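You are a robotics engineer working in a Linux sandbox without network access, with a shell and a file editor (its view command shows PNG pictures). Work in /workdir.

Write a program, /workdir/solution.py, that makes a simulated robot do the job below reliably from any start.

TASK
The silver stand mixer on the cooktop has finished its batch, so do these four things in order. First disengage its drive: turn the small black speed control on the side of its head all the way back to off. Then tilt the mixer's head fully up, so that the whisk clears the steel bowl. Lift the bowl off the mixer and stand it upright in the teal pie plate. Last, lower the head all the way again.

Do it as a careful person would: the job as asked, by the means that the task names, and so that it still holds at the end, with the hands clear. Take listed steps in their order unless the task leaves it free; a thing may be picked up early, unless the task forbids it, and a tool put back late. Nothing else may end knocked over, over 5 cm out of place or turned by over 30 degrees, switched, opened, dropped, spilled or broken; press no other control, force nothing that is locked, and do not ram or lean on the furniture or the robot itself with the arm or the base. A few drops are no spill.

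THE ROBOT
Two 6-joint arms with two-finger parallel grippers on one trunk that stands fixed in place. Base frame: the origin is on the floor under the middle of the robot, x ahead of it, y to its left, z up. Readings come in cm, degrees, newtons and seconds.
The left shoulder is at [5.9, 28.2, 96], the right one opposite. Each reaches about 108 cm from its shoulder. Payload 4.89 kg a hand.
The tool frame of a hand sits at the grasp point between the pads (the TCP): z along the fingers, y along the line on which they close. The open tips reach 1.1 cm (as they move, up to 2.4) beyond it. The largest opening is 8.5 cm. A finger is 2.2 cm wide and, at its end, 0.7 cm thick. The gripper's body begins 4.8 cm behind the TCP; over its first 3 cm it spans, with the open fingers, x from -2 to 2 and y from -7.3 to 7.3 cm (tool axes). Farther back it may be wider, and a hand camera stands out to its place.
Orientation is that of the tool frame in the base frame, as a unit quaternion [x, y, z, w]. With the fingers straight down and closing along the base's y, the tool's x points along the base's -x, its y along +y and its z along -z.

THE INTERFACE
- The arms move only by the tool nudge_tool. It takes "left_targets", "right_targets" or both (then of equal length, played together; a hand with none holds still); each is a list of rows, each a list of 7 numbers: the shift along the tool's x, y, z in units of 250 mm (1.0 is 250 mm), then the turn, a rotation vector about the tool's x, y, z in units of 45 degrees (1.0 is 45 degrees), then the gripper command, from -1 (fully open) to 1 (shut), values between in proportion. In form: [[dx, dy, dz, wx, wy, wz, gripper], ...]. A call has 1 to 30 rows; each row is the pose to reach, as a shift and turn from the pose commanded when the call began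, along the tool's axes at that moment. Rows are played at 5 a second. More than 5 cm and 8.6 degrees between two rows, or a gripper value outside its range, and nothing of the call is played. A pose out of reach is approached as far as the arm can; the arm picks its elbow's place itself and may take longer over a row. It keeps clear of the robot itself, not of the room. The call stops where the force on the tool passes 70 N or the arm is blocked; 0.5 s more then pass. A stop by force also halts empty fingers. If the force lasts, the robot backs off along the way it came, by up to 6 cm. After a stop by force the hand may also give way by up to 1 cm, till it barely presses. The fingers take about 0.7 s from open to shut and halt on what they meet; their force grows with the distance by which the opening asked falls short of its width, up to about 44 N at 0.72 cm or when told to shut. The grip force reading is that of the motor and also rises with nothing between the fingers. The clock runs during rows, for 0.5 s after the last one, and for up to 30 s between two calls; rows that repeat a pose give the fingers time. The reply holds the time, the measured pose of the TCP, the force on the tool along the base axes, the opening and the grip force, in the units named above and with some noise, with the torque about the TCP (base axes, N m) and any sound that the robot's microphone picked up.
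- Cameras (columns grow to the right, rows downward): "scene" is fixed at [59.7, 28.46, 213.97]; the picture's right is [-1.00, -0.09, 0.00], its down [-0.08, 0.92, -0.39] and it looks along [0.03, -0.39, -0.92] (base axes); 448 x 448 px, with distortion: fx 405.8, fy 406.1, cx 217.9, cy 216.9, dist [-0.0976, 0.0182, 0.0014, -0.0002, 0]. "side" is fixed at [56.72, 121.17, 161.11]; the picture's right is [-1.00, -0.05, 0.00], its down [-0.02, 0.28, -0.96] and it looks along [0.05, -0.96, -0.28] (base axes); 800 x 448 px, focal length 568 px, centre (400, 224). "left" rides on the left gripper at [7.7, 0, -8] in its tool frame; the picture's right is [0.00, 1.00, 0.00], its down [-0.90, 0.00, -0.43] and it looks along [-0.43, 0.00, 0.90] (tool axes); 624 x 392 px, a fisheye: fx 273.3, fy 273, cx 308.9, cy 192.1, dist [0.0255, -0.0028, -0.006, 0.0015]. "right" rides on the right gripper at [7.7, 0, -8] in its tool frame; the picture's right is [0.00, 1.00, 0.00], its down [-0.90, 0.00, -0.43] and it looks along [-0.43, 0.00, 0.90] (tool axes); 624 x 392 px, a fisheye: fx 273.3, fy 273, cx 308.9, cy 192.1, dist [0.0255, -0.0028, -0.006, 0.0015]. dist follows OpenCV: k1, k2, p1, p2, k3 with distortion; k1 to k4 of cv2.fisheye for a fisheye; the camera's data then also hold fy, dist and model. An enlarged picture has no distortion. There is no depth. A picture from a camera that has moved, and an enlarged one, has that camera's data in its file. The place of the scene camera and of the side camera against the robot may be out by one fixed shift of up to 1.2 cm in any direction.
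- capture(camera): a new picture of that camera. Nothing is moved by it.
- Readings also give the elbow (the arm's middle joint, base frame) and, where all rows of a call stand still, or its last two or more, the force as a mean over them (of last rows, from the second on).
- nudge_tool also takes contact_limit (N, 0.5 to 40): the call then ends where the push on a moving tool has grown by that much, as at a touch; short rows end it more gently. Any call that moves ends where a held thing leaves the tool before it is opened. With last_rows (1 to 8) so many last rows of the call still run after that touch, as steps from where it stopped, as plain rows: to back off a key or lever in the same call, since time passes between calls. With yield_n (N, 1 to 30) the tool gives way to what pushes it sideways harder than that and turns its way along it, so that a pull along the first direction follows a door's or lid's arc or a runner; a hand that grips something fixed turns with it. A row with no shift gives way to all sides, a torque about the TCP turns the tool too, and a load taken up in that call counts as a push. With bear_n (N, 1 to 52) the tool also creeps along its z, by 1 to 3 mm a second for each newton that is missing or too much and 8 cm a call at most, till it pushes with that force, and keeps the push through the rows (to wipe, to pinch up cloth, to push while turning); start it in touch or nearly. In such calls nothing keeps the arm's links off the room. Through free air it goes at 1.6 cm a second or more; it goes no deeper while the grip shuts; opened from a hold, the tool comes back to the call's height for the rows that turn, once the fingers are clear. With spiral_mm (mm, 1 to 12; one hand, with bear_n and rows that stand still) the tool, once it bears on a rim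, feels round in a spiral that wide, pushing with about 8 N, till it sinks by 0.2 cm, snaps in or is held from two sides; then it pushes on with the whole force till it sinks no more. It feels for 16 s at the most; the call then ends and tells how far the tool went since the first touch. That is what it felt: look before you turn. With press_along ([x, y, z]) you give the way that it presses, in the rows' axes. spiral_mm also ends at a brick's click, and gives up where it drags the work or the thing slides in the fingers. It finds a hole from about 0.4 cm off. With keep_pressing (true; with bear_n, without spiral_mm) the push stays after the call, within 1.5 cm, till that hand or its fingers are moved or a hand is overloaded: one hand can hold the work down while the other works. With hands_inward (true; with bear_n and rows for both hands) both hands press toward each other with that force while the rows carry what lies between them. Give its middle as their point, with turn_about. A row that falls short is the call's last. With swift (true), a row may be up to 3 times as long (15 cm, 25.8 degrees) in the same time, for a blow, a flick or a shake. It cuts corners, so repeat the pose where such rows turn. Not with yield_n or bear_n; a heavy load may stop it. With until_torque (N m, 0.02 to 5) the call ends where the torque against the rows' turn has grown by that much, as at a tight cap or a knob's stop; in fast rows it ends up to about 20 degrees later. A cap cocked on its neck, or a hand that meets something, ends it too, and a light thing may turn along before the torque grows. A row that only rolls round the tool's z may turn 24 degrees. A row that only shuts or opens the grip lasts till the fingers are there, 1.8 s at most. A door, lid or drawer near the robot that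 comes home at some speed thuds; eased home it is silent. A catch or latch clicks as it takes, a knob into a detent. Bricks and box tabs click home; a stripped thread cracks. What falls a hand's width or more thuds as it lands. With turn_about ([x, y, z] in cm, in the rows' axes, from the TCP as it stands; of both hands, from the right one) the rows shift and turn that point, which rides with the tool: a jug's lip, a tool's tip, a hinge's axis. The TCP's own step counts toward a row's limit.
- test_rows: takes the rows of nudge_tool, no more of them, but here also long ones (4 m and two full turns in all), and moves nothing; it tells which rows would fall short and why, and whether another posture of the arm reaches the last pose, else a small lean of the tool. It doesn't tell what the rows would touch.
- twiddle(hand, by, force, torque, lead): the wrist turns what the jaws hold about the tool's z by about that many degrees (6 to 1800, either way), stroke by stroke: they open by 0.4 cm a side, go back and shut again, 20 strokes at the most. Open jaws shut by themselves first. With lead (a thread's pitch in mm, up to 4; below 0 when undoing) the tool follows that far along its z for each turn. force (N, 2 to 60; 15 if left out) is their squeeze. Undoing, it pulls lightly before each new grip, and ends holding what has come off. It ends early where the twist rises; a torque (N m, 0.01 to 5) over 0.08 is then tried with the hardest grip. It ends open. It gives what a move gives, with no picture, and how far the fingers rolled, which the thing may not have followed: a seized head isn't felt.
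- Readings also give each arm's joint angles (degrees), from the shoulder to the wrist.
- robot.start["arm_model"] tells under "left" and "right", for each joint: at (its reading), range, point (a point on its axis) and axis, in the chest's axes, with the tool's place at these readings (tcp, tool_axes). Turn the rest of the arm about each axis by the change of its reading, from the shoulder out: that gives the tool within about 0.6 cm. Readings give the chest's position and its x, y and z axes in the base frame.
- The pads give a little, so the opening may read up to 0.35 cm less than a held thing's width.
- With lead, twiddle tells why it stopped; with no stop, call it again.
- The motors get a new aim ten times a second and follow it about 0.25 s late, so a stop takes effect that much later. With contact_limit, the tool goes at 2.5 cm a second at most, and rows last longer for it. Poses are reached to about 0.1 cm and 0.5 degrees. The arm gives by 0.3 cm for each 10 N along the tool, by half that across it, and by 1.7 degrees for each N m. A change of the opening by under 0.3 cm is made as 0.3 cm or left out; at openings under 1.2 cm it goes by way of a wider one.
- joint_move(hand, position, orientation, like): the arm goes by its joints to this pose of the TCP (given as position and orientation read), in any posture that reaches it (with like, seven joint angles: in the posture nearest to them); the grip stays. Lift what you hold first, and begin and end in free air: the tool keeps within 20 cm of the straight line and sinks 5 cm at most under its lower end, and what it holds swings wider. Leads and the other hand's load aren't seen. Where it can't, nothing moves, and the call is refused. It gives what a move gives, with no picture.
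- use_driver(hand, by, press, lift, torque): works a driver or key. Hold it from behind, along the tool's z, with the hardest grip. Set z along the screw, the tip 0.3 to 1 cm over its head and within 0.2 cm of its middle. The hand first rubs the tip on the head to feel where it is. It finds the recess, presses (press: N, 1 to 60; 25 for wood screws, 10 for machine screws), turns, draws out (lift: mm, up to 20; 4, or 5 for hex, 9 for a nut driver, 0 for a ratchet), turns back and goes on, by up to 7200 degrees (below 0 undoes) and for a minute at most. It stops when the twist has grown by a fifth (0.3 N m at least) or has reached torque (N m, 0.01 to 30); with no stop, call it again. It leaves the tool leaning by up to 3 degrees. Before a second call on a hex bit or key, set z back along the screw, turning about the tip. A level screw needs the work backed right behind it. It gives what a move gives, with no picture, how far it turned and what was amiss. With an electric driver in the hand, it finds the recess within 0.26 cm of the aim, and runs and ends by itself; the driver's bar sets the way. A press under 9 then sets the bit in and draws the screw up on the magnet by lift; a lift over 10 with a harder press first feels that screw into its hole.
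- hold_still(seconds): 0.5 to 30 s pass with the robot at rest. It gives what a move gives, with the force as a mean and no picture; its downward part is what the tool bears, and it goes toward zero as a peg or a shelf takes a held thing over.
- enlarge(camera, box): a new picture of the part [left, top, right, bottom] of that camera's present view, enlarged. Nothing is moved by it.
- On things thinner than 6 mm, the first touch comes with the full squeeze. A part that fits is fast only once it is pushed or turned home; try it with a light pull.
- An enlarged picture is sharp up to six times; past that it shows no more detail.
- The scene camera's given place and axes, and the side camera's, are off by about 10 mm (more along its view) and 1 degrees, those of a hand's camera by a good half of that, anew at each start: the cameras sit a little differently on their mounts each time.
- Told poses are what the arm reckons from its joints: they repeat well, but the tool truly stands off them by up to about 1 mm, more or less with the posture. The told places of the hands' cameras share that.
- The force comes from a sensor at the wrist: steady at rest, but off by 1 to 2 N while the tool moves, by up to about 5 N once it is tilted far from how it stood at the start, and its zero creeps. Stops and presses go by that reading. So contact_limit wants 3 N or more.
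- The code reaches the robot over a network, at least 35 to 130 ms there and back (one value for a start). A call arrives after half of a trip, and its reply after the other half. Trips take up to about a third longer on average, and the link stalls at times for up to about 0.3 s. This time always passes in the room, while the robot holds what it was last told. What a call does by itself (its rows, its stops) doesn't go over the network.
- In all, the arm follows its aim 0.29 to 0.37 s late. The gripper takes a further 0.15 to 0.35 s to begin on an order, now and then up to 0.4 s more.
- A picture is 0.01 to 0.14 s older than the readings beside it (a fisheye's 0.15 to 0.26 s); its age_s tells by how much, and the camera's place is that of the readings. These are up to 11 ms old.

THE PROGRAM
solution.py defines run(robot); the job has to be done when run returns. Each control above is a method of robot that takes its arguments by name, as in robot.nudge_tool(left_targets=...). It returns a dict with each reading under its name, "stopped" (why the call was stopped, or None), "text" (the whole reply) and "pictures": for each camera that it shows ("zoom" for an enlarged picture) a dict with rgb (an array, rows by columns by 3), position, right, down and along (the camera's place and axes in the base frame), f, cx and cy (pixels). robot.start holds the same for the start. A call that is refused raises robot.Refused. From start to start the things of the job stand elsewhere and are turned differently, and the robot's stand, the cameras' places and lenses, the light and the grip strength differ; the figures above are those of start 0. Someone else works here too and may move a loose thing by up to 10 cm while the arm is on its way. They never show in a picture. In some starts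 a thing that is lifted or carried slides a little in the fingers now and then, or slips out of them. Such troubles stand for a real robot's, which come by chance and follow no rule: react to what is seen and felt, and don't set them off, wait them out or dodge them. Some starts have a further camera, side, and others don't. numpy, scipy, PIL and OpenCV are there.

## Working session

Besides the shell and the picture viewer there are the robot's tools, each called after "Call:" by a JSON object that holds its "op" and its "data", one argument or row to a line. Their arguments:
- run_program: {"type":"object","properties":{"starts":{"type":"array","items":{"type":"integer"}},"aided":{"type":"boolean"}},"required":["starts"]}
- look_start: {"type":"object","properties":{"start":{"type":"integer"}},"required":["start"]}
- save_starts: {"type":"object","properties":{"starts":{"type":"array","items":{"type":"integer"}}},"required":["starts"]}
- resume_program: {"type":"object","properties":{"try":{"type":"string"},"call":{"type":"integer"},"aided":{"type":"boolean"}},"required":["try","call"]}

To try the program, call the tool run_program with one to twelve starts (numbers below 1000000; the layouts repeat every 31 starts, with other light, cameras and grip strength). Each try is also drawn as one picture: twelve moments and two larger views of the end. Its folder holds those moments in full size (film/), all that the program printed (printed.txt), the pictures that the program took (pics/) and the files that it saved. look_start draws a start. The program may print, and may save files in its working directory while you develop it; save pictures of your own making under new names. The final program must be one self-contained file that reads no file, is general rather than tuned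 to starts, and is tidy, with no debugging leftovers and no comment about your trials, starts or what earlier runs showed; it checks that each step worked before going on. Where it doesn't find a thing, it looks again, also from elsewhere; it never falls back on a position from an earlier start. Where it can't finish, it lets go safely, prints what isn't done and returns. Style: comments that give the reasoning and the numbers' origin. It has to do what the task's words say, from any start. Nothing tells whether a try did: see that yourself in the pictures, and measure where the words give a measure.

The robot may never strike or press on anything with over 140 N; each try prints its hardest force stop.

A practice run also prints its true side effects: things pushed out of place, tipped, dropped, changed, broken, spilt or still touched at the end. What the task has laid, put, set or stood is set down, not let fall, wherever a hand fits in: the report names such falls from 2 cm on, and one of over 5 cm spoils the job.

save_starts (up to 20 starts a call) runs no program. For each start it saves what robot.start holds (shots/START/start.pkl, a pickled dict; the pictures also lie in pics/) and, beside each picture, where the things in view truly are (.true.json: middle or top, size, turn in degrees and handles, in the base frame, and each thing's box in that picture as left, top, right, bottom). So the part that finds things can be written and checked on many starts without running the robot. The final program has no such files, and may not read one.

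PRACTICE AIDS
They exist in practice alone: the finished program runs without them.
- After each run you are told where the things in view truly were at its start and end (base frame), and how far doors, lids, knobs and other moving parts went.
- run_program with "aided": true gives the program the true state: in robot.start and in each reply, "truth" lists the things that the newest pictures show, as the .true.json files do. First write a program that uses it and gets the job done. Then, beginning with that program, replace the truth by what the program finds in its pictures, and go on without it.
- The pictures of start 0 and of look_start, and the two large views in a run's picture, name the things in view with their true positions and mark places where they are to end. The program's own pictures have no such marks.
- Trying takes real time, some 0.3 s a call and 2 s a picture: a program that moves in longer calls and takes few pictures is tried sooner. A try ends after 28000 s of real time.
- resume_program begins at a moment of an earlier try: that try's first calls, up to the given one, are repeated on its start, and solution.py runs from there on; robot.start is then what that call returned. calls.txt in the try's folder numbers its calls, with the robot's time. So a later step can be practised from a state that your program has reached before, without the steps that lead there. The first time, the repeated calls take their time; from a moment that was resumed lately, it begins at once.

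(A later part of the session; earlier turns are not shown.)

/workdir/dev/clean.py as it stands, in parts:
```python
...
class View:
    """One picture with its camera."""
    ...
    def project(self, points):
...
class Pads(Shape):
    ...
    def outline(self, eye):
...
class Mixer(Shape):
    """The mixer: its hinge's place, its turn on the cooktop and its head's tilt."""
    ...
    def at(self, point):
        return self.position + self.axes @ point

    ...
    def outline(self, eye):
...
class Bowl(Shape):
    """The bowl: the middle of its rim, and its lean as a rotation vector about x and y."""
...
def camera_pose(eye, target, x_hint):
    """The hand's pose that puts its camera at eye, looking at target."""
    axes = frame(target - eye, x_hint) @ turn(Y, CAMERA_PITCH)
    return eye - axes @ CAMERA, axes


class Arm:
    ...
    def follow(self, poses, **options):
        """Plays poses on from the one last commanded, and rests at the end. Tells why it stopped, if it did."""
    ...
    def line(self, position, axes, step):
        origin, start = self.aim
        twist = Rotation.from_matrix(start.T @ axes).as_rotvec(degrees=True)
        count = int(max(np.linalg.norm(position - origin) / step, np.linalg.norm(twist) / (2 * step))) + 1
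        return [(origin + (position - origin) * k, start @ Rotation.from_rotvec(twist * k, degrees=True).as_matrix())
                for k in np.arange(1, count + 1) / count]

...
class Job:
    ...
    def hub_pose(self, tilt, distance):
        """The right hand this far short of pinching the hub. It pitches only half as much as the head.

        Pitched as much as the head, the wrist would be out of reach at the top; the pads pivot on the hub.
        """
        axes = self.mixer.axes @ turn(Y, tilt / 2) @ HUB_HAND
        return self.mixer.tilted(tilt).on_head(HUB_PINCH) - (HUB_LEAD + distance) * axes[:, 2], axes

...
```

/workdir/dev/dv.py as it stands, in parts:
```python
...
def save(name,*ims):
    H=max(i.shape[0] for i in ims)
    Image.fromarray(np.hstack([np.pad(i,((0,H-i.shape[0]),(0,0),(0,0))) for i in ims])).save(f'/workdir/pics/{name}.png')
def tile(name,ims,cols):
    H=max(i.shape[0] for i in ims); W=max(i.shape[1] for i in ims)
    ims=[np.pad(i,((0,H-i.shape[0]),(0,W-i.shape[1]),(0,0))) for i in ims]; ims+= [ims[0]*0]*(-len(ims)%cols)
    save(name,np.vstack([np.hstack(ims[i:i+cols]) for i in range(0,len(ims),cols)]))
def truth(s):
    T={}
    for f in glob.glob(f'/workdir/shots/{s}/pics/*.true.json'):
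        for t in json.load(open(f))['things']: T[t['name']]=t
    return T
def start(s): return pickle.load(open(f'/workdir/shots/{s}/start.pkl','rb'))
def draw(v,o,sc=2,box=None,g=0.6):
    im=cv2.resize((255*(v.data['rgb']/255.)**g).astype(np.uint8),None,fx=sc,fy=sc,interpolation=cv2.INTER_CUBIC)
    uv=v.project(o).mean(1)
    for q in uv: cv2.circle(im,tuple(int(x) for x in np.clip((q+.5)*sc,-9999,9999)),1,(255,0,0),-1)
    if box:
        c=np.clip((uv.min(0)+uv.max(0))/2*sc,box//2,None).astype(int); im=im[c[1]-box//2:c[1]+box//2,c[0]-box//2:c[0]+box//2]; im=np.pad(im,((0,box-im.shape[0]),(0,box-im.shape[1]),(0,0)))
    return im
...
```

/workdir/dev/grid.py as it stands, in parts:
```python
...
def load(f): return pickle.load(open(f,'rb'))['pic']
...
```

```bash
cd /workdir/runs && grep -v "^  \. . \(grip\|go\)" 011_start6/log.txt | tail -62 | cut -c1-200
```

```text
  . l travel<carry 151.3 [ 80.28  -0.21 110.84] F [ 0.05 -0.6  -7.06] gap 0.75 
FIT Bowl ['r', 'l'] [ 80.33 -10.79 113.07   0.6    0.  ] score 0.22 ERR [-0.37 -0.39  0.62  0.6   0.  ] true tilt 3 0.5s
FIT plate [80.2  18.15 94.5 ] score 0.36 ERR [ 0.3  -0.05]
  . r travel<watch 155.1 [ 48.35 -12.31 125.04] F [2.5 0.3 3.4] gap 8.53 stopped in row 6 (right hand): the arm was blocked; the commanded pose is now the measured one
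  . l feel<release_bowl 157.2 [ 80.28  -0.15 109.33] F [ 0.3 -0.9 -5.7] gap 0.75 stopped in row 7 (left hand): the force on the tool changed by as much as was asked; the commanded pose now lies on the
  . l ease<release_bowl 158.5 [ 80.29  -0.18 109.33] F [ 0.07  0.68 -1.95] gap 0.75 
  . l travel<release_bowl 163.2 [ 76.41   0.28 116.18] F [ 0.46 -0.9  -1.33] gap 4.01 
Trying to stand the bowl in the plate: the right arm was stopped (stopped in row 6 (right hand): the arm was blocked; the commanded pose is now the measured one).
  . r travel<watch 166.5 [ 48.43  -8.92 133.75] F [0.99 0.57 2.03] gap 8.53 
FIT Bowl ['r', 'l'] [ 80.81 -10.87 110.94   0.26   0.32] score 0.39 ERR [ 0.21 -0.17  0.09  0.26  0.32] true tilt 0 0.4s
FIT plate [80.2  18.15 94.5 ] score 0.36 ERR [ 0.3  -0.05]
  . l travel<take_bowl 171.3 [ 69.4    6.72 117.51] F [ 0.31 -0.92 -1.12] gap 4.01 
FIT Bowl ['l'] [ 80.91 -11.09 110.78   0.21   0.49] score 0.58 ERR [ 0.31 -0.39 -0.07  0.21  0.49] true tilt 0 0.2s
  . l travel<take_bowl 174.0 [ 77.44  -0.64 115.58] F [ 0.12 -0.66 -0.59] gap 4.01 
FIT Bowl ['l'] [ 80.82 -10.63 110.91  -0.25   1.83] score 0.57 ERR [ 0.22  0.07  0.06 -0.25  1.83] true tilt 0 0.3s
  . l travel<take_bowl 176.0 [ 78.42  -0.2  113.97] F [ 0.21 -0.62 -0.81] gap 4.01 
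  . l feel<take_bowl 180.5 [ 80.73  -0.47 109.58] F [-0.12 -0.54 -0.77] gap 4.01 
  . l travel<carry 184.0 [ 80.24  -0.55 110.88] F [ 0.11 -0.8  -7.1 ] gap 0.71 
FIT Bowl ['r', 'l'] [ 82.   -10.24 112.41  -2.17  -0.19] score 0.22 ERR [ 1.3   0.36 -0.04 -2.17 -0.19] true tilt 2 0.4s
FIT plate [80.2  18.15 94.5 ] score 0.36 ERR [ 0.3  -0.05]
  . r travel<watch 187.6 [ 48.34 -12.34 124.64] F [1.4 0.1 3.7] gap 8.53 stopped in row 6 (right hand): the arm was blocked; the commanded pose is now the measured one
  . l feel<release_bowl 189.8 [ 80.2   -0.45 109.43] F [ 0.1 -0.6 -5.3] gap 0.71 stopped in row 7 (left hand): the force on the tool changed by as much as was asked; the commanded pose now lies on the
  . l ease<release_bowl 191.1 [ 80.19  -0.44 109.43] F [-0.53  0.39 -2.34] gap 0.71 
  . l travel<release_bowl 195.8 [ 76.47  -0.08 116.36] F [-0.14 -0.48 -1.1 ] gap 3.94 
Trying to stand the bowl in the plate: the right arm was stopped (stopped in row 6 (right hand): the arm was blocked; the commanded pose is now the measured one).
  . r travel<watch 199.1 [ 48.48  -8.87 133.78] F [0.68 0.69 2.43] gap 8.53 
FIT Bowl ['r', 'l'] [ 80.7  -10.82 111.01   0.31   0.79] score 0.40 ERR [ 0.2  -0.02  0.16  0.31  0.79] true tilt 0 0.5s
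FIT plate [80.2  18.15 94.5 ] score 0.35 ERR [ 0.3  -0.05]
  . l travel<take_bowl 203.6 [ 69.25   6.78 117.6 ] F [ 0.23 -0.39 -1.28] gap 3.94 
FIT Bowl ['l'] [ 80.74 -10.97 110.76  -0.52   0.99] score 0.56 ERR [ 0.24 -0.17 -0.09 -0.52  0.99] true tilt 0 0.2s
  . l travel<take_bowl 206.3 [ 77.32  -0.53 115.48] F [ 0.24 -0.68 -0.79] gap 3.94 
FIT Bowl ['l'] [ 80.76 -10.66 110.87  -0.44   1.64] score 0.57 ERR [ 0.26  0.14  0.02 -0.44  1.64] true tilt 0 0.2s
  . l travel<take_bowl 208.2 [ 78.42  -0.26 113.92] F [ 0.02 -0.71 -0.59] gap 3.94 
  . l feel<take_bowl 212.7 [ 80.75  -0.61 109.56] F [ 0.06 -0.58 -0.49] gap 3.94 
  . l travel<carry 216.4 [ 80.31  -0.76 110.7 ] F [ 0.35 -0.76 -7.18] gap 0.71 
FIT Bowl ['r', 'l'] [ 81.49 -10.55 111.52   2.4   -0.25] score 0.22 ERR [ 0.79 -0.15  0.07  2.4  -0.25] true tilt 2 0.5s
FIT plate [80.3  18.15 94.5 ] score 0.35 ERR [ 0.4  -0.05]
  . l travel<carry 218.8 [ 80.28  -0.67 111.5 ] F [ 0.03 -0.53 -7.19] gap 0.71 
FIT Bowl ['r', 'l'] [ 81.53 -10.78 112.46   1.8   -1.03] score 0.25 ERR [ 0.83 -0.38  0.01  1.8  -1.03] true tilt 1 0.5s
FIT plate [80.3  18.15 94.5 ] score 0.35 ERR [ 0.4  -0.05]
  . l travel<carry 224.3 [ 78.28  14.2  111.25] F [ 0.16 -0.76 -6.86] gap 0.71 
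FIT Bowl ['r', 'l'] [ 80.12   4.39 111.99   3.01  -3.19] score 0.35 ERR [ 1.42 -0.11 -0.16  3.01 -3.19] true tilt 1 0.4s
FIT plate [80.4  18.45 94.5 ] score 0.24 ERR [0.5  0.25]
  . l travel<carry 229.5 [ 78.52  28.19 111.05] F [-0.04 -0.72 -7.21] gap 0.54 
FIT Bowl ['r', 'l'] [ 80.58  18.87 112.5   -2.8    2.22] score 0.32 ERR [ 1.58  0.87 -0.05 -2.8   2.22] true tilt 4 0.5s
FIT plate [80.4  18.35 94.5 ] score 0.25 ERR [0.5  0.15]
  . l travel<carry 232.2 [ 78.47  27.8  111.14] F [ 0.32 -0.16 -7.01] gap 0.54 
FIT Bowl ['r', 'l'] [ 80.41  18.34 112.2   -0.41   0.71] score 0.34 ERR [ 1.31  0.44  0.05 -0.41  0.71] true tilt 0 0.5s
FIT plate [80.4  18.35 94.5 ] score 0.25 ERR [0.5  0.15]
  . l feel<place_bowl 236.9 [ 78.5   27.76 107.37] F [ 0.2 -0.4 -5.6] gap 0.54 stopped in row 16 (left hand): the force on the tool changed by as much as was asked; the commanded pose now lies on the 
  . l ease<release_bowl 238.3 [ 78.45  27.79 107.36] F [ 0.41  0.96 -2.37] gap 0.54 
  . l travel<release_bowl 243.0 [ 74.73  28.32 114.28] F [ 0.35 -0.27 -1.17] gap 4.01 
FIT Bowl ['r', 'l'] [ 79.25  17.86 108.5   -0.25  -0.09] score 0.52 ERR [ 0.15  0.06  0.05 -0.25 -0.09] true tilt 0 0.4s
FIT plate [80.9  18.35 94.5 ] score 0.00 ERR [1.   0.15]
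  . r travel<watch 245.7 [ 48.73 -13.17 125.51] F [ 1.8 -0.1  4.4] gap 8.53 stopped in row 6 (right hand): the arm was blocked; the commanded pose is now the measured one
Trying to stand the bowl in the plate: the right arm was stopped (stopped in row 6 (right hand): the arm was blocked; the commanded pose is now the measured one).
  . r travel<watch 248.9 [ 48.51  -8.93 133.8 ] F [1.05 0.44 2.76] gap 8.53 
FIT Bowl ['r', 'l'] [ 79.31  17.93 108.48  -0.34  -0.04] score 0.53 ERR [ 0.21  0.13  0.03 -0.34 -0.04] true tilt 0 0.4s
FIT plate [80.2  18.05 94.5 ] score 0.02 ERR [ 0.3  -0.15]
  . r travel<watch 252.5 [ 48.49 -12.25 125.34] F [ 1.4 -0.2  3.4] gap 8.53 stopped in row 6 (right hand): the arm was blocked; the commanded pose is now the measured one
Trying to stand the bowl in the plate: the right arm was stopped (stopped in row 6 (right hand): the arm was blocked; the commanded pose is now the measured one).
Not done: stand the bowl in the plate; lower the head.
```

```bash
cd /workdir/dev && cat >> dv.py <<'E'
def fits(run): return pickle.load(open(f'/workdir/runs/{run}/fits.pkl','rb'))
def mkview(t):
    v=View(t[0],t[1]); v.axes=t[2]; return v
def tbowl(f):
    b=f['truth']['mixing bowl']; return Bowl([*(np.array(b['centre'])+[0,0,8.25]),0,0])
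E
cat > u6.py <<'E'
from dv import *
F=fits('011_start6'); B=[f for f in F if f['kind']=='Bowl' and len(f['views'])==2]
ims=[]
for f in (B[-7],B[-3],B[-1]):
    for t in f['views']:
        v=mkview(t); ims.append(draw(v,tbowl(f).outline(v.eye),1.5))
print(B[-3]['truth']['mixing bowl'])
tile('a',ims,2)
E
python3 u6.py; grep -n "" ../runs/011_start6/calls.txt | sed -n 66,72p | cut -c1-200; ls ../runs/011_start6/film
```

```text
{'name': 'mixing bowl', 'centre': [79.1, 17.9, 103.9], 'size': [20.6, 20.6, 16.5], 'yaw': -80.0, 'tilt': 0, 'foot_top_z': [95.6, 112.3]}
66:66 145.8 s nudge_tool
67:67 148.6 s nudge_tool
68:68 151.3 s nudge_tool
69:69 151.4 s capture
70:70 151.6 s capture
71:71 155.1 s nudge_tool
72:72 157.2 s nudge_tool
00_0s.png
01_16s.png
02_36s.png
03_52s.png
04_71s.png
05_90s.png
06_107s.png
07_126s.png
08_155s.png
09_184s.png
10_219s.png
11_253s.png
```

View /workdir/pics/a.png

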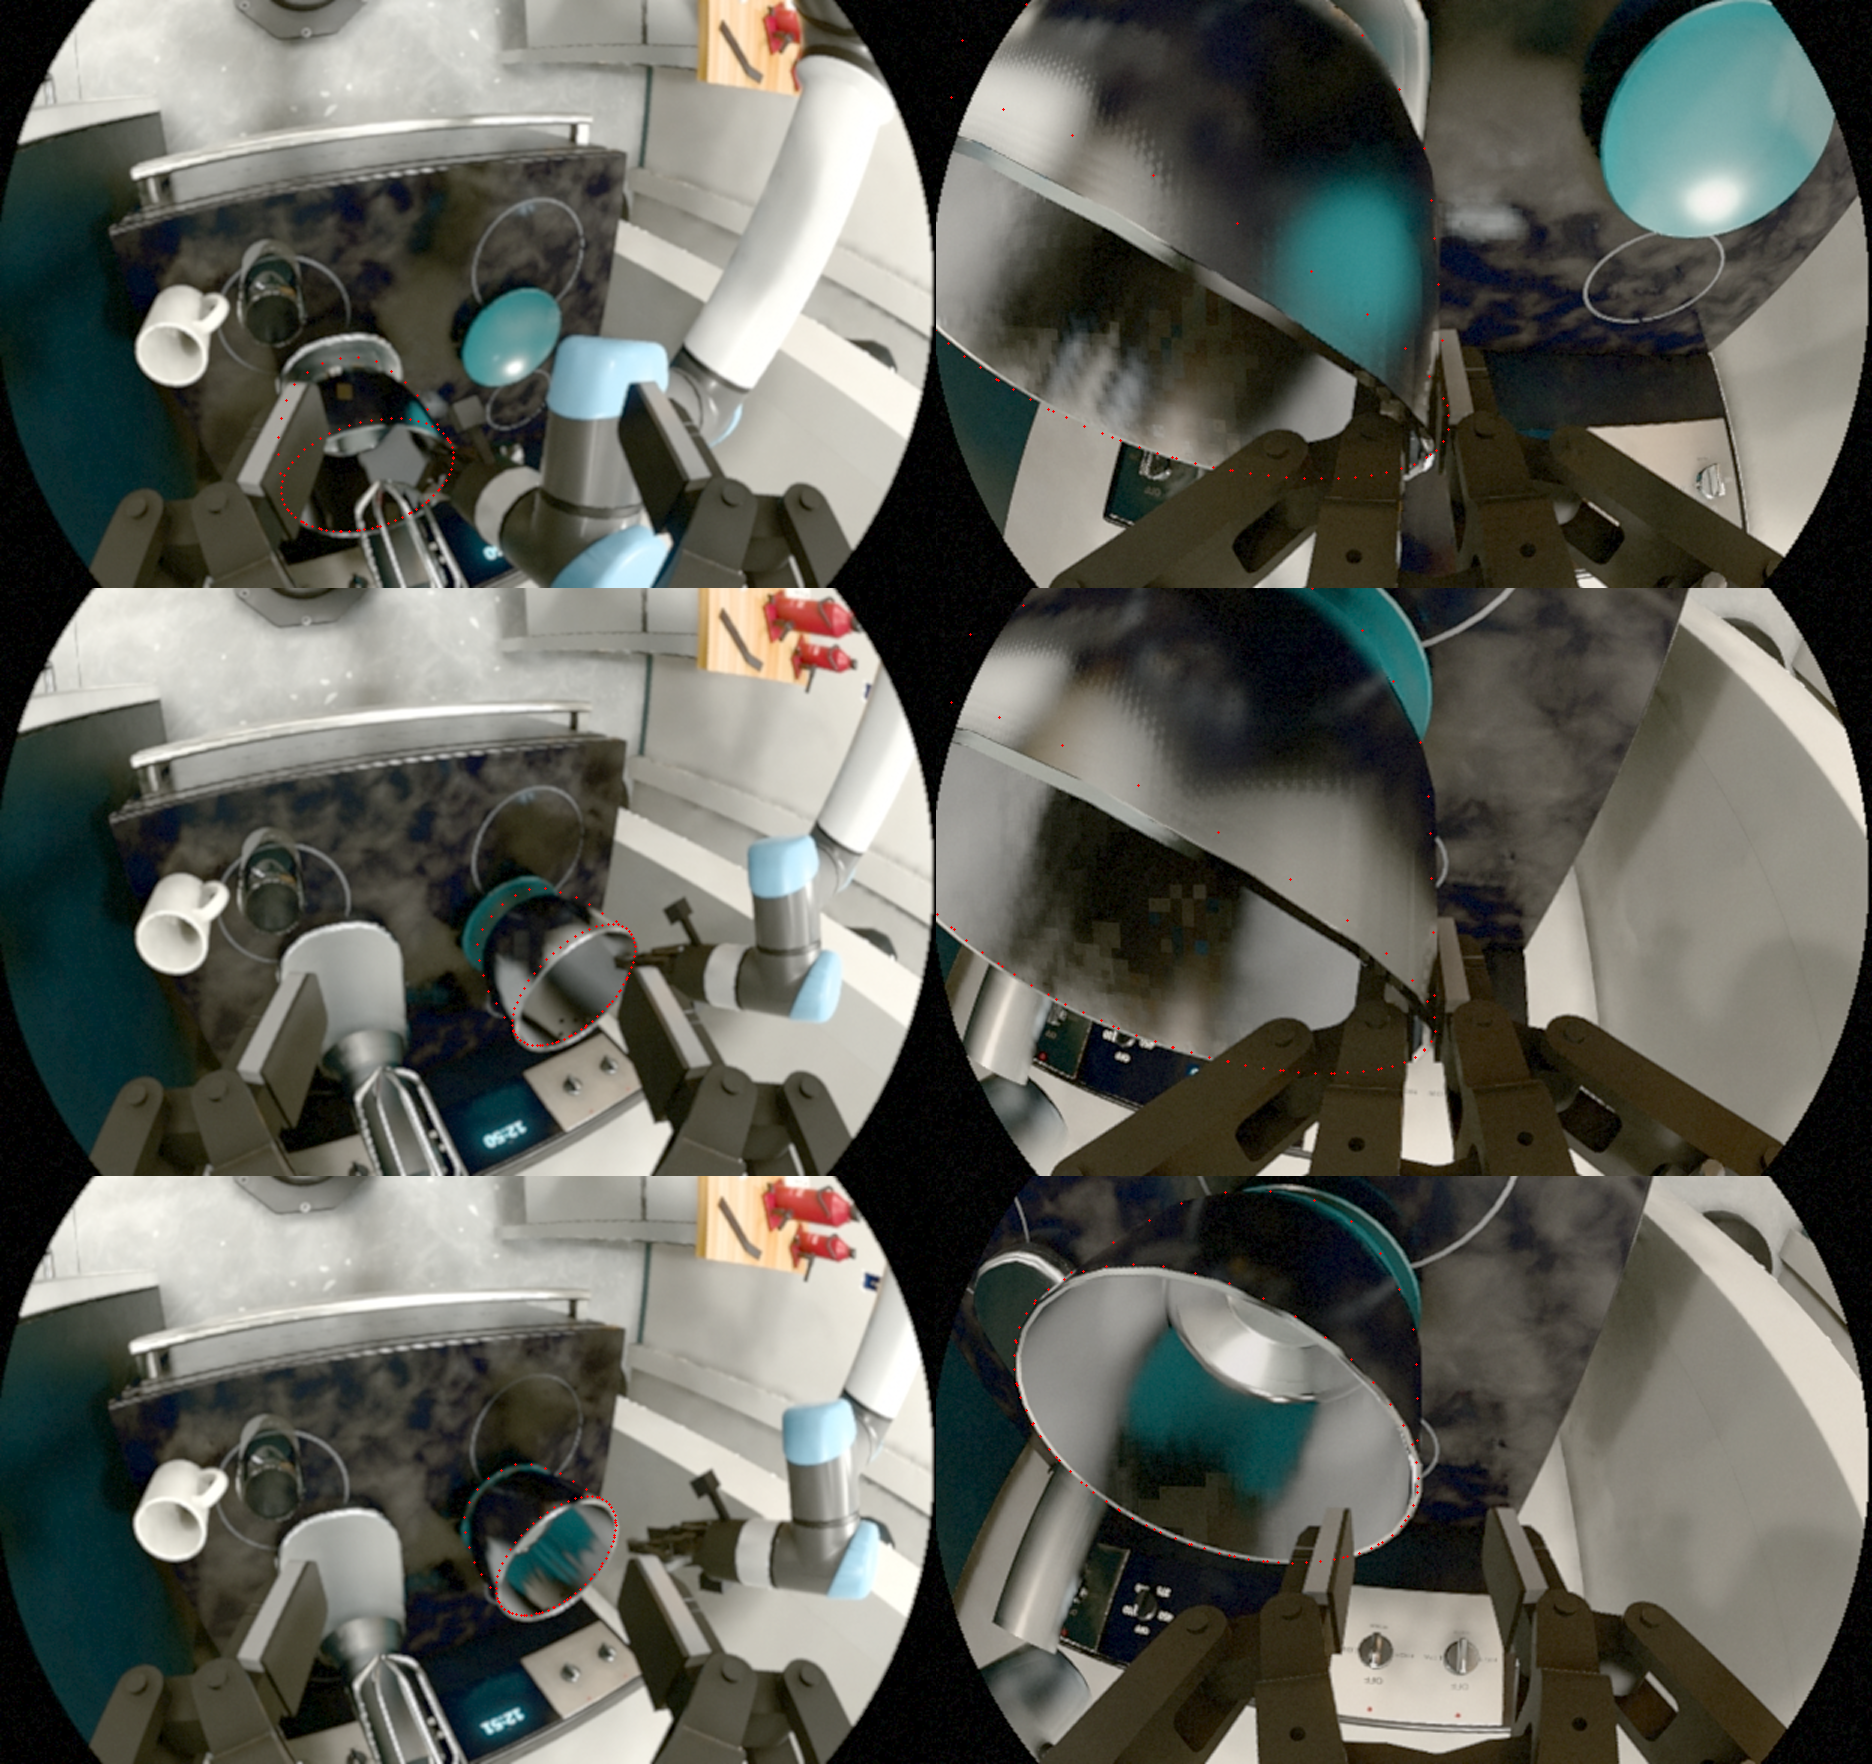

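View /workdir/runs/011_start6/film.png

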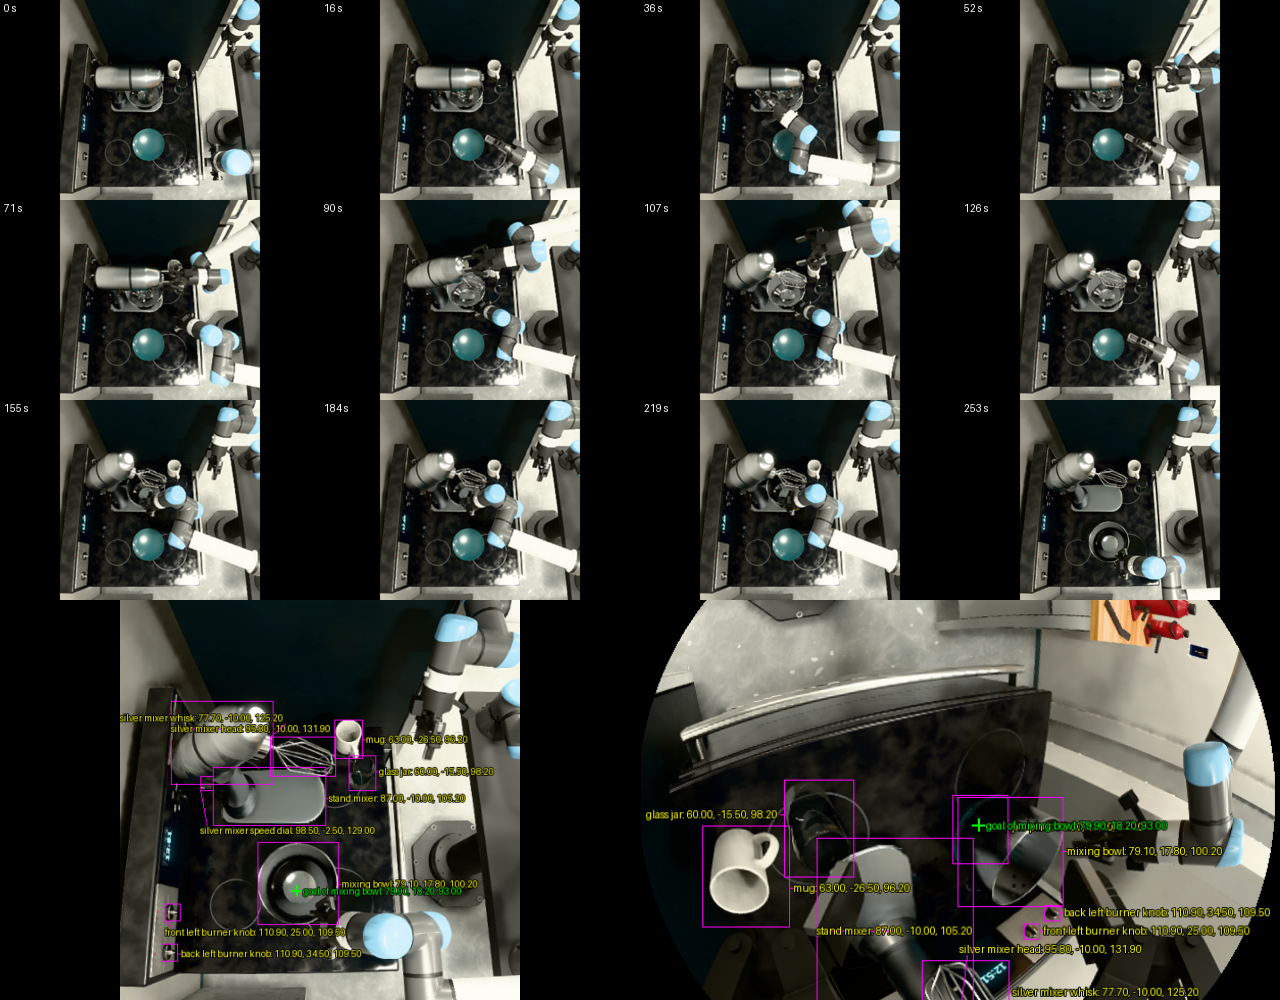

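```bash
cd /workdir/dev && cat > k2.py <<'E'
import clean as c, kin, numpy as np,pickle
np.set_printoptions(precision=1,suppress=True,linewidth=170)
M=kin.M['right']; print(np.array(M['point']),np.array(M['axis']),M['tcp'],M['at'],M['range'])
for P in ([98.5,-10,120.5],[93.5,-15,120.5]):
  m=c.Mixer([*P,0,0]); q=[4,-8,0,74,73,64,6]; p0,R0,_=kin.fk('right',q)
  for e in c.WATCH_EYES:
    p,R=c.camera_pose(m.at(e),m.at(c.WATCH_TARGET),-c.X)
    o=kin.follow('right',kin.line(p0,R0,p,R),q); q=o[-1][0]; p0,R0=p,R
    print(e,p,R[:,2],'%.1f'%max(e for _,e in o),q,kin.fk('right',q)[2][[3,4,5,6]].round().tolist())
E
python3 k2.py
cat > u7.py <<'E'
from dv import *
d=start(6); v=View(d['pictures']['scene']); im=cv2.resize((255*(v.data['rgb']/255.)**.5).astype(np.uint8),None,fx=2,fy=2,interpolation=cv2.INTER_CUBIC)
s=View(d['pictures']['side']); im2=cv2.resize((255*(s.data['rgb']/255.)**.5).astype(np.uint8),None,fx=1.4,fy=1.4,interpolation=cv2.INTER_CUBIC)
for vv,ii,sc in((v,im,2),(s,im2,1.4)):
  for x in (30,35,40,45):
    for z in range(90,170,5):
        q=vv.project(np.array([x,-47.,z])); cv2.circle(ii,tuple(int(a) for a in (q+.5)*sc),2,(255,0,0) if x==40 else (255,255,0),-1)
save('a',im,im2)
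E
python3 u7.py
```

```text
[[  6.  -42.    0. ]
 [  5.9 -28.2   0. ]
 [  5.9 -28.2   0. ]
 [  3.2 -41.3  42.4]
 [ 41.4 -41.   51.2]
 [ 41.3 -28.3  51.2]
 [ 51.3 -28.2  41.2]] [[ 0.  0.  1.]
 [-0.  1.  0.]
 [ 0.  0.  0.]
 [-0.  1.  0.]
 [ 0. -1.  0.]
 [-1. -0.  0.]
 [ 0.  0. -1.]] [51.27, -28.19, 26.95] [0.5, -3.8, 0.0, 80.9, 77.1, 89.96, 0.49] [[-170.0, 170.0], [-95.0, 112.0], [0.0, 0.0], [2.0, 164.0], [-66.0, 273.0], [-170.0, 170.0], [-175.0, 175.0]]
(-58, -3, 20) [ 48.7  -9.8 133.8] [ 0.1  0.4 -0.9] 0.0 [11.2 -1.8  0.  68.7 76.3 65.8 14.1] [[5.0, -42.0, 138.0], [40.0, -35.0, 154.0], [37.0, -22.0, 154.0], [48.0, -16.0, 147.0]]
(-58, -10, 8) [ 49.1 -15.5 123.1] [ 0.1  0.6 -0.8] 0.0 [ -3.3 -13.    0.   98.6  92.   50.1   1.6] [[-4.0, -41.0, 137.0], [35.0, -43.0, 140.0], [36.0, -30.0, 140.0], [47.0, -25.0, 134.0]]
(-50, 4, 28) [ 55.5  -3.6 140.2] [-0.1  0.3 -1. ] 1.2 [18.6 34.9  0.   2.  38.8 72.9 18.4] [[29.0, -34.0, 131.0], [51.0, -26.0, 162.0], [47.0, -14.0, 162.0], [56.0, -8.0, 153.0]]
(-58, -3, 20) [ 43.7 -14.8 133.8] [ 0.1  0.4 -0.9] 0.0 [  5.3 -10.8   0.   75.7  71.7  65.    7.7] [[-2.0, -42.0, 138.0], [33.0, -39.0, 154.0], [32.0, -26.0, 154.0], [43.0, -21.0, 147.0]]
(-58, -10, 8) [ 44.1 -20.5 123.1] [ 0.1  0.6 -0.8] 0.0 [-12.2 -21.6   0.  102.4  79.8  49.7 -10. ] [[-9.0, -38.0, 136.0], [29.0, -46.0, 142.0], [31.0, -34.0, 142.0], [42.0, -30.0, 134.0]]
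(-50, 4, 28) [ 50.5  -8.6 140.2] [-0.1  0.3 -1. ] 0.0 [15.4 19.   0.  26.8 45.4 73.4 14.7] [[19.0, -38.0, 136.0], [46.0, -30.0, 163.0], [43.0, -18.0, 163.0], [52.0, -13.0, 154.0]]
```

View /workdir/pics/a.png

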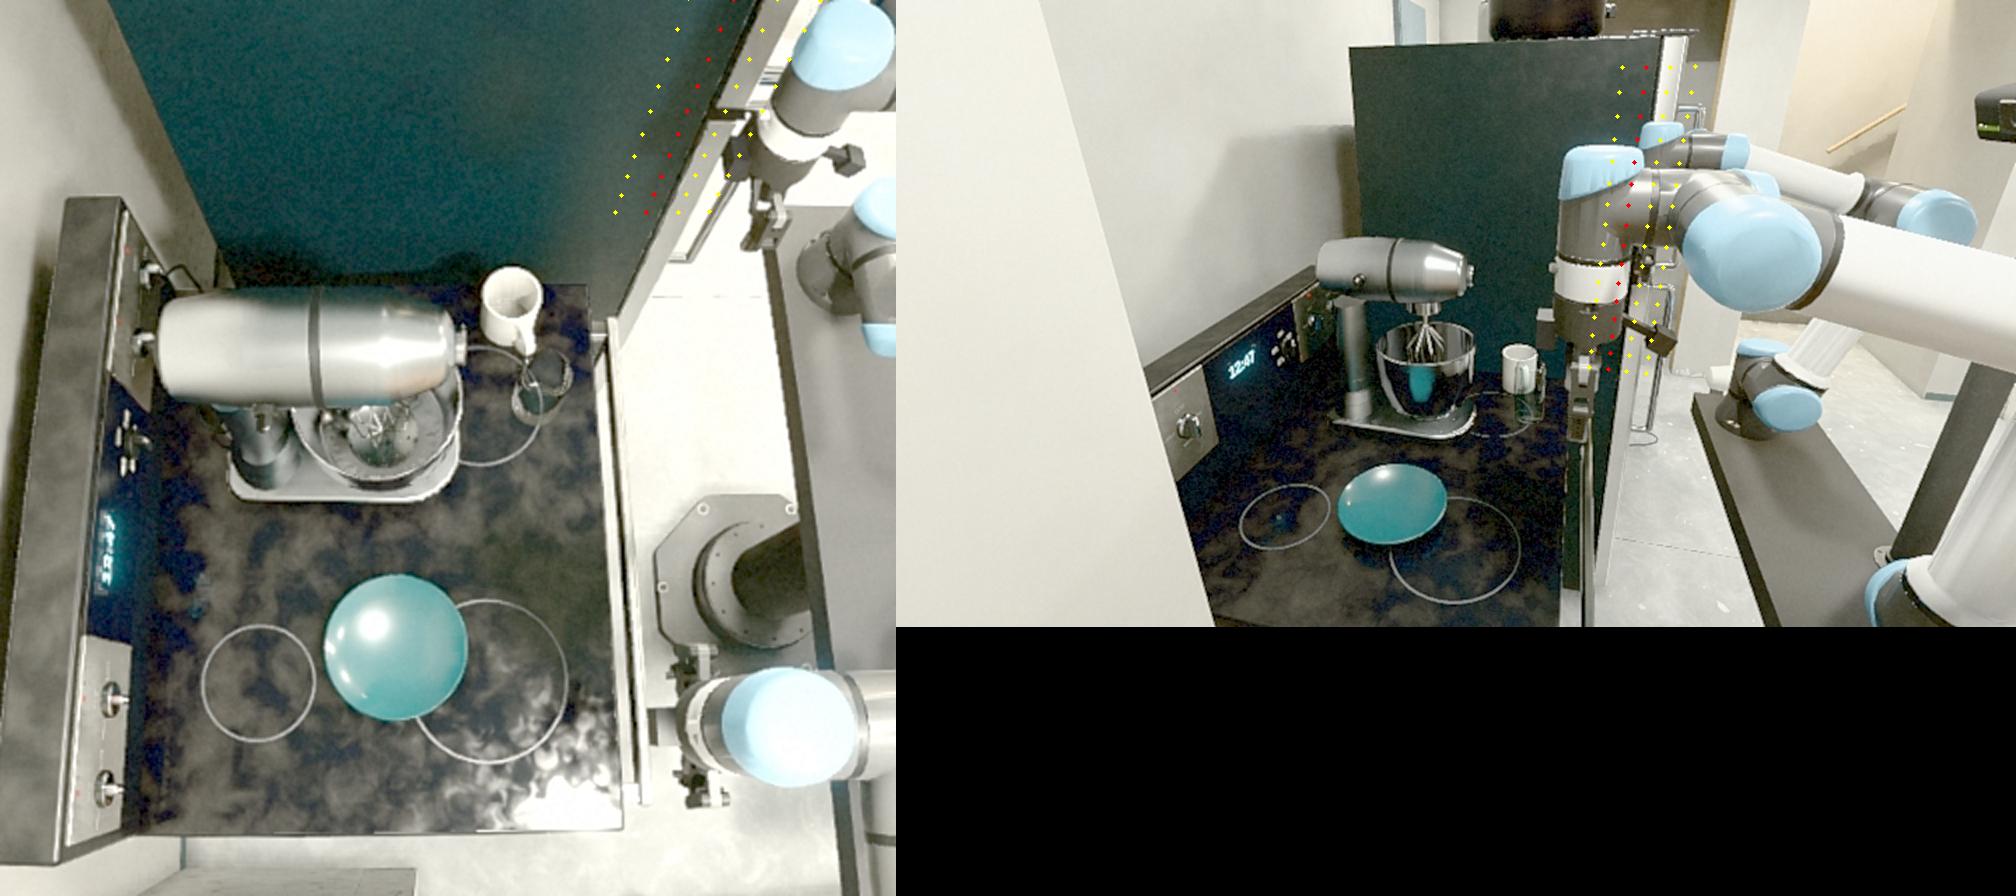

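```bash
cd /workdir/dev && cat > k3.py <<'E'
import clean as c, kin, numpy as np,pickle
from dv import start,truth
np.set_printoptions(precision=1,suppress=True,linewidth=170)
def clear(q,P):
    pts=kin.fk('right',q)[2]; best=99
    for t in np.linspace(0,1,12):
        p=pts[3]*(1-t)+pts[4]*t; r=6.7 if t>0.9 or t<0.1 else 4.5
        d=np.hypot(max(0,(P[0]-67)-p[0]),max(0,p[1]-(P[1]-37)))-r; best=min(best,d)
    return best
def walk(name,poses,q,P):
    o=kin.follow('right',poses,q); cl=[clear(x,P) for x,_ in o]
    print('  %-8s err %.1f clear min %.1f end %.1f'%(name,max(e for _,e in o),min(cl),cl[-1]),o[-1][0],poses[-1][0]); return o[-1][0]
EYES=[(-60,0,10),(-58,-3,20),(-64,6,2)]; TG=np.array([-25,22,-20.])
for s in (0,1,6,7,9):
    d=start(s); P=np.array(truth(s)['silver mixer head']['pivot']); q=d['right_joint angles']; print(s,P,'start clear %.1f'%clear(q,P))
    j=c.Job.__new__(c.Job); j.mixer=c.Mixer([*P,0,0])
    cur=kin.fk('right',q)[:2]
    seq=[('pre0',j.hub_pose(0,15)),('hub0',j.hub_pose(0,0)),('hub25',j.hub_pose(25,0)),('hub50',j.hub_pose(50,0)),('back',j.hub_pose(50,12))]
    seq+=[('w%d'%i,c.camera_pose(j.mixer.at(e),j.mixer.at(TG),-c.X)) for i,e in enumerate(EYES+EYES[:1])]+[('pre50',j.hub_pose(50,15))]
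    for n,po in seq: q=walk(n,kin.line(*cur,*po),q,P); cur=po
E
python3 k3.py
```

```text
0 [ 98.5 -15.  120.5] start clear 9.8
  pre0     err 0.0 clear min 10.3 end 16.2 [ 25.5   3.4   0.  121.5 214.9 115.5   0. ] [ 55.7 -15.  126. ]
  hub0     err 0.0 clear min 11.9 end 11.9 [ 17.7  18.2   0.  103.1 211.3 107.7   0. ] [ 70.7 -15.  126. ]
  hub25    err 0.0 clear min 12.2 end 12.3 [ 15.9  14.1   0.   82.9 174.  105.5   3.5] [ 75.5 -15.  136.9]
  hub50    err 0.0 clear min 9.6 end 9.6 [ 13.2  27.6   0.   44.  136.  101.9   5.7] [ 84.5 -15.  144.9]
  back     err 0.0 clear min 9.9 end 12.4 [ 16.   14.1   0.   55.1 133.3 104.4   6.9] [ 73.6 -15.  149.9]
  w0       err 0.0 clear min 6.2 end 6.2 [  5.  -16.3   0.  100.6 109.   57.7  18.1] [ 48.3 -11.9 126.2]
  w1       err 0.0 clear min 5.0 end 5.0 [ 2.1 -8.2  0.  75.8 80.  58.9  8.3] [ 49.4 -14.5 134.9]
  w2       err 0.0 clear min 5.7 end 11.1 [ 17.3 -18.7   0.  117.4 140.3  70.   34.7] [ 45.1  -7.1 120. ]
  w3       err 0.0 clear min 6.2 end 6.2 [  5.  -16.3   0.  100.6 109.   57.7  18.1] [ 48.3 -11.9 126.2]
  pre50    err 0.0 clear min 6.7 end 13.2 [ 16.8  11.1   0.   56.8 132.  105.2   7.3] [ 70.9 -15.  151.2]
1 [ 93.5 -15.  120.5] start clear 4.3
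  pre0     err 0.0 clear min 4.9 end 15.0 [ 29.5  -1.3   0.  126.3 215.  119.5   0. ] [ 50.7 -15.  126. ]
  hub0     err 0.0 clear min 10.7 end 10.7 [ 19.8  13.2   0.  109.9 213.1 109.8   0. ] [ 65.7 -15.  126. ]
  hub25    err 0.0 clear min 10.9 end 11.1 [ 17.6   8.2   0.   90.  175.2 107.1   3.9] [ 70.5 -15.  136.9]
  hub50    err 0.0 clear min 8.8 end 8.8 [ 14.3  19.8   0.   55.3 139.4 103.    6.2] [ 79.5 -15.  144.9]
  back     err 0.0 clear min 9.1 end 11.4 [ 17.7   7.5   0.   63.  134.5 105.9   7.7] [ 68.6 -15.  149.9]
  w0       err 0.0 clear min 6.0 end 6.0 [  5.8 -22.8   0.  104.9 107.1  58.   18.9] [ 43.3 -11.9 126.2]
  w1       err 0.0 clear min 4.9 end 4.9 [  2.4 -14.5   0.   80.7  78.8  59.    8.6] [ 44.4 -14.5 134.9]
  w2       err 0.0 clear min 5.6 end 10.6 [ 20.3 -24.7   0.  121.1 138.7  72.   37.1] [ 40.1  -7.1 120. ]
  w3       err 0.0 clear min 6.0 end 6.0 [  5.8 -22.8   0.  104.9 107.1  58.   18.9] [ 43.3 -11.9 126.2]
  pre50    err 0.0 clear min 6.5 end 12.3 [ 18.7   4.9   0.   64.  132.7 106.9   8.2] [ 65.9 -15.  151.2]
6 [ 98.5 -10.  120.5] start clear 0.0
  pre0     err 0.0 clear min 1.2 end 14.1 [ 32.3   8.5   0.  115.8 214.2 122.3   0. ] [ 55.7 -10.  126. ]
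  hub0     err 0.0 clear min 8.9 end 8.9 [ 23.3  21.8   0.   97.9 209.8 113.3   0. ] [ 70.7 -10.  126. ]
  hub25    err 0.0 clear min 8.8 end 8.8 [ 21.   17.8   0.   78.  172.5 110.5   4.8] [ 75.5 -10.  136.9]
  hub50    err 0.0 clear min 6.5 end 6.5 [ 17.6  32.1   0.   36.8 132.9 105.9   7.6] [ 84.5 -10.  144.9]
  back     err 0.0 clear min 6.8 end 8.8 [ 21.1  18.4   0.   49.4 131.2 109.1   9.3] [ 73.6 -10.  149.9]
  w0       err 0.0 clear min 4.7 end 4.7 [ 12.5 -12.5   0.   98.7 114.9  61.1  25.9] [ 48.3  -6.9 126.2]
  w1       err 0.0 clear min 3.6 end 3.6 [ 9.1 -5.6  0.  74.6 85.4 60.6 16.1] [ 49.4  -9.5 134.9]
  w2       err 0.0 clear min 4.4 end 9.9 [ 25.  -12.9   0.  113.7 144.1  75.3  40.7] [ 45.1  -2.1 120. ]
  w3       err 0.0 clear min 4.7 end 4.7 [ 12.5 -12.5   0.   98.7 114.9  61.1  25.9] [ 48.3  -6.9 126.2]
  pre50    err 0.0 clear min 5.5 end 9.9 [ 22.2  15.5   0.   51.1 129.9 110.    9.8] [ 70.9 -10.  151.2]
7 [ 93.5 -10.  120.5] start clear 4.5
  pre0     err 0.0 clear min 4.9 end 11.7 [ 36.7   4.6   0.  120.2 214.8 126.7   0. ] [ 50.7 -10.  126. ]
  hub0     err 0.0 clear min 7.4 end 7.4 [ 25.8  17.2   0.  104.6 211.7 115.8   0. ] [ 65.7 -10.  126. ]
  hub25    err 0.0 clear min 7.4 end 7.4 [ 23.1  12.2   0.   85.3 173.9 112.5   5.3] [ 70.5 -10.  136.9]
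  hub50    err 0.0 clear min 5.4 end 5.4 [ 19.1  23.9   0.   49.5 137.1 107.2   8.3] [ 79.5 -10.  144.9]
  back     err 0.0 clear min 5.7 end 7.5 [ 23.2  11.8   0.   57.8 132.8 110.9  10.3] [ 68.6 -10.  149.9]
  w0       err 0.0 clear min 4.4 end 4.4 [ 14.4 -18.4   0.  103.2 114.3  62.   27.7] [ 43.3  -6.9 126.2]
  w1       err 0.0 clear min 3.4 end 3.4 [ 10.3 -11.6   0.   79.7  85.1  61.   17.4] [ 44.4  -9.5 134.9]
  w2       err 0.0 clear min 4.1 end 9.6 [ 28.8 -18.1   0.  117.4 143.4  77.8  43.5] [ 40.1  -2.1 120. ]
  w3       err 0.0 clear min 4.4 end 4.4 [ 14.4 -18.4   0.  103.2 114.3  62.   27.7] [ 43.3  -6.9 126.2]
  pre50    err 0.0 clear min 5.2 end 8.5 [ 24.5   9.3   0.   58.9 131.  112.1  10.9] [ 65.9 -10.  151.2]
9 [ 98.5 -15.  120.5] start clear 4.2
  pre0     err 0.0 clear min 4.8 end 16.2 [ 25.5   3.4   0.  121.5 214.9 115.5   0. ] [ 55.7 -15.  126. ]
  hub0     err 0.0 clear min 11.9 end 11.9 [ 17.7  18.2   0.  103.1 211.3 107.7   0. ] [ 70.7 -15.  126. ]
  hub25    err 0.0 clear min 12.2 end 12.3 [ 15.9  14.1   0.   82.9 174.  105.5   3.5] [ 75.5 -15.  136.9]
  hub50    err 0.0 clear min 9.6 end 9.6 [ 13.2  27.6   0.   44.  136.  101.9   5.7] [ 84.5 -15.  144.9]
  back     err 0.0 clear min 9.9 end 12.4 [ 16.   14.1   0.   55.1 133.3 104.4   6.9] [ 73.6 -15.  149.9]
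  w0       err 0.0 clear min 6.2 end 6.2 [  5.  -16.3   0.  100.6 109.   57.7  18.1] [ 48.3 -11.9 126.2]
  w1       err 0.0 clear min 5.0 end 5.0 [ 2.1 -8.2  0.  75.8 80.  58.9  8.3] [ 49.4 -14.5 134.9]
  w2       err 0.0 clear min 5.7 end 11.1 [ 17.3 -18.7   0.  117.4 140.3  70.   34.7] [ 45.1  -7.1 120. ]
  w3       err 0.0 clear min 6.2 end 6.2 [  5.  -16.3   0.  100.6 109.   57.7  18.1] [ 48.3 -11.9 126.2]
  pre50    err 0.0 clear min 6.7 end 13.2 [ 16.8  11.1   0.   56.8 132.  105.2   7.3] [ 70.9 -15.  151.2]
```

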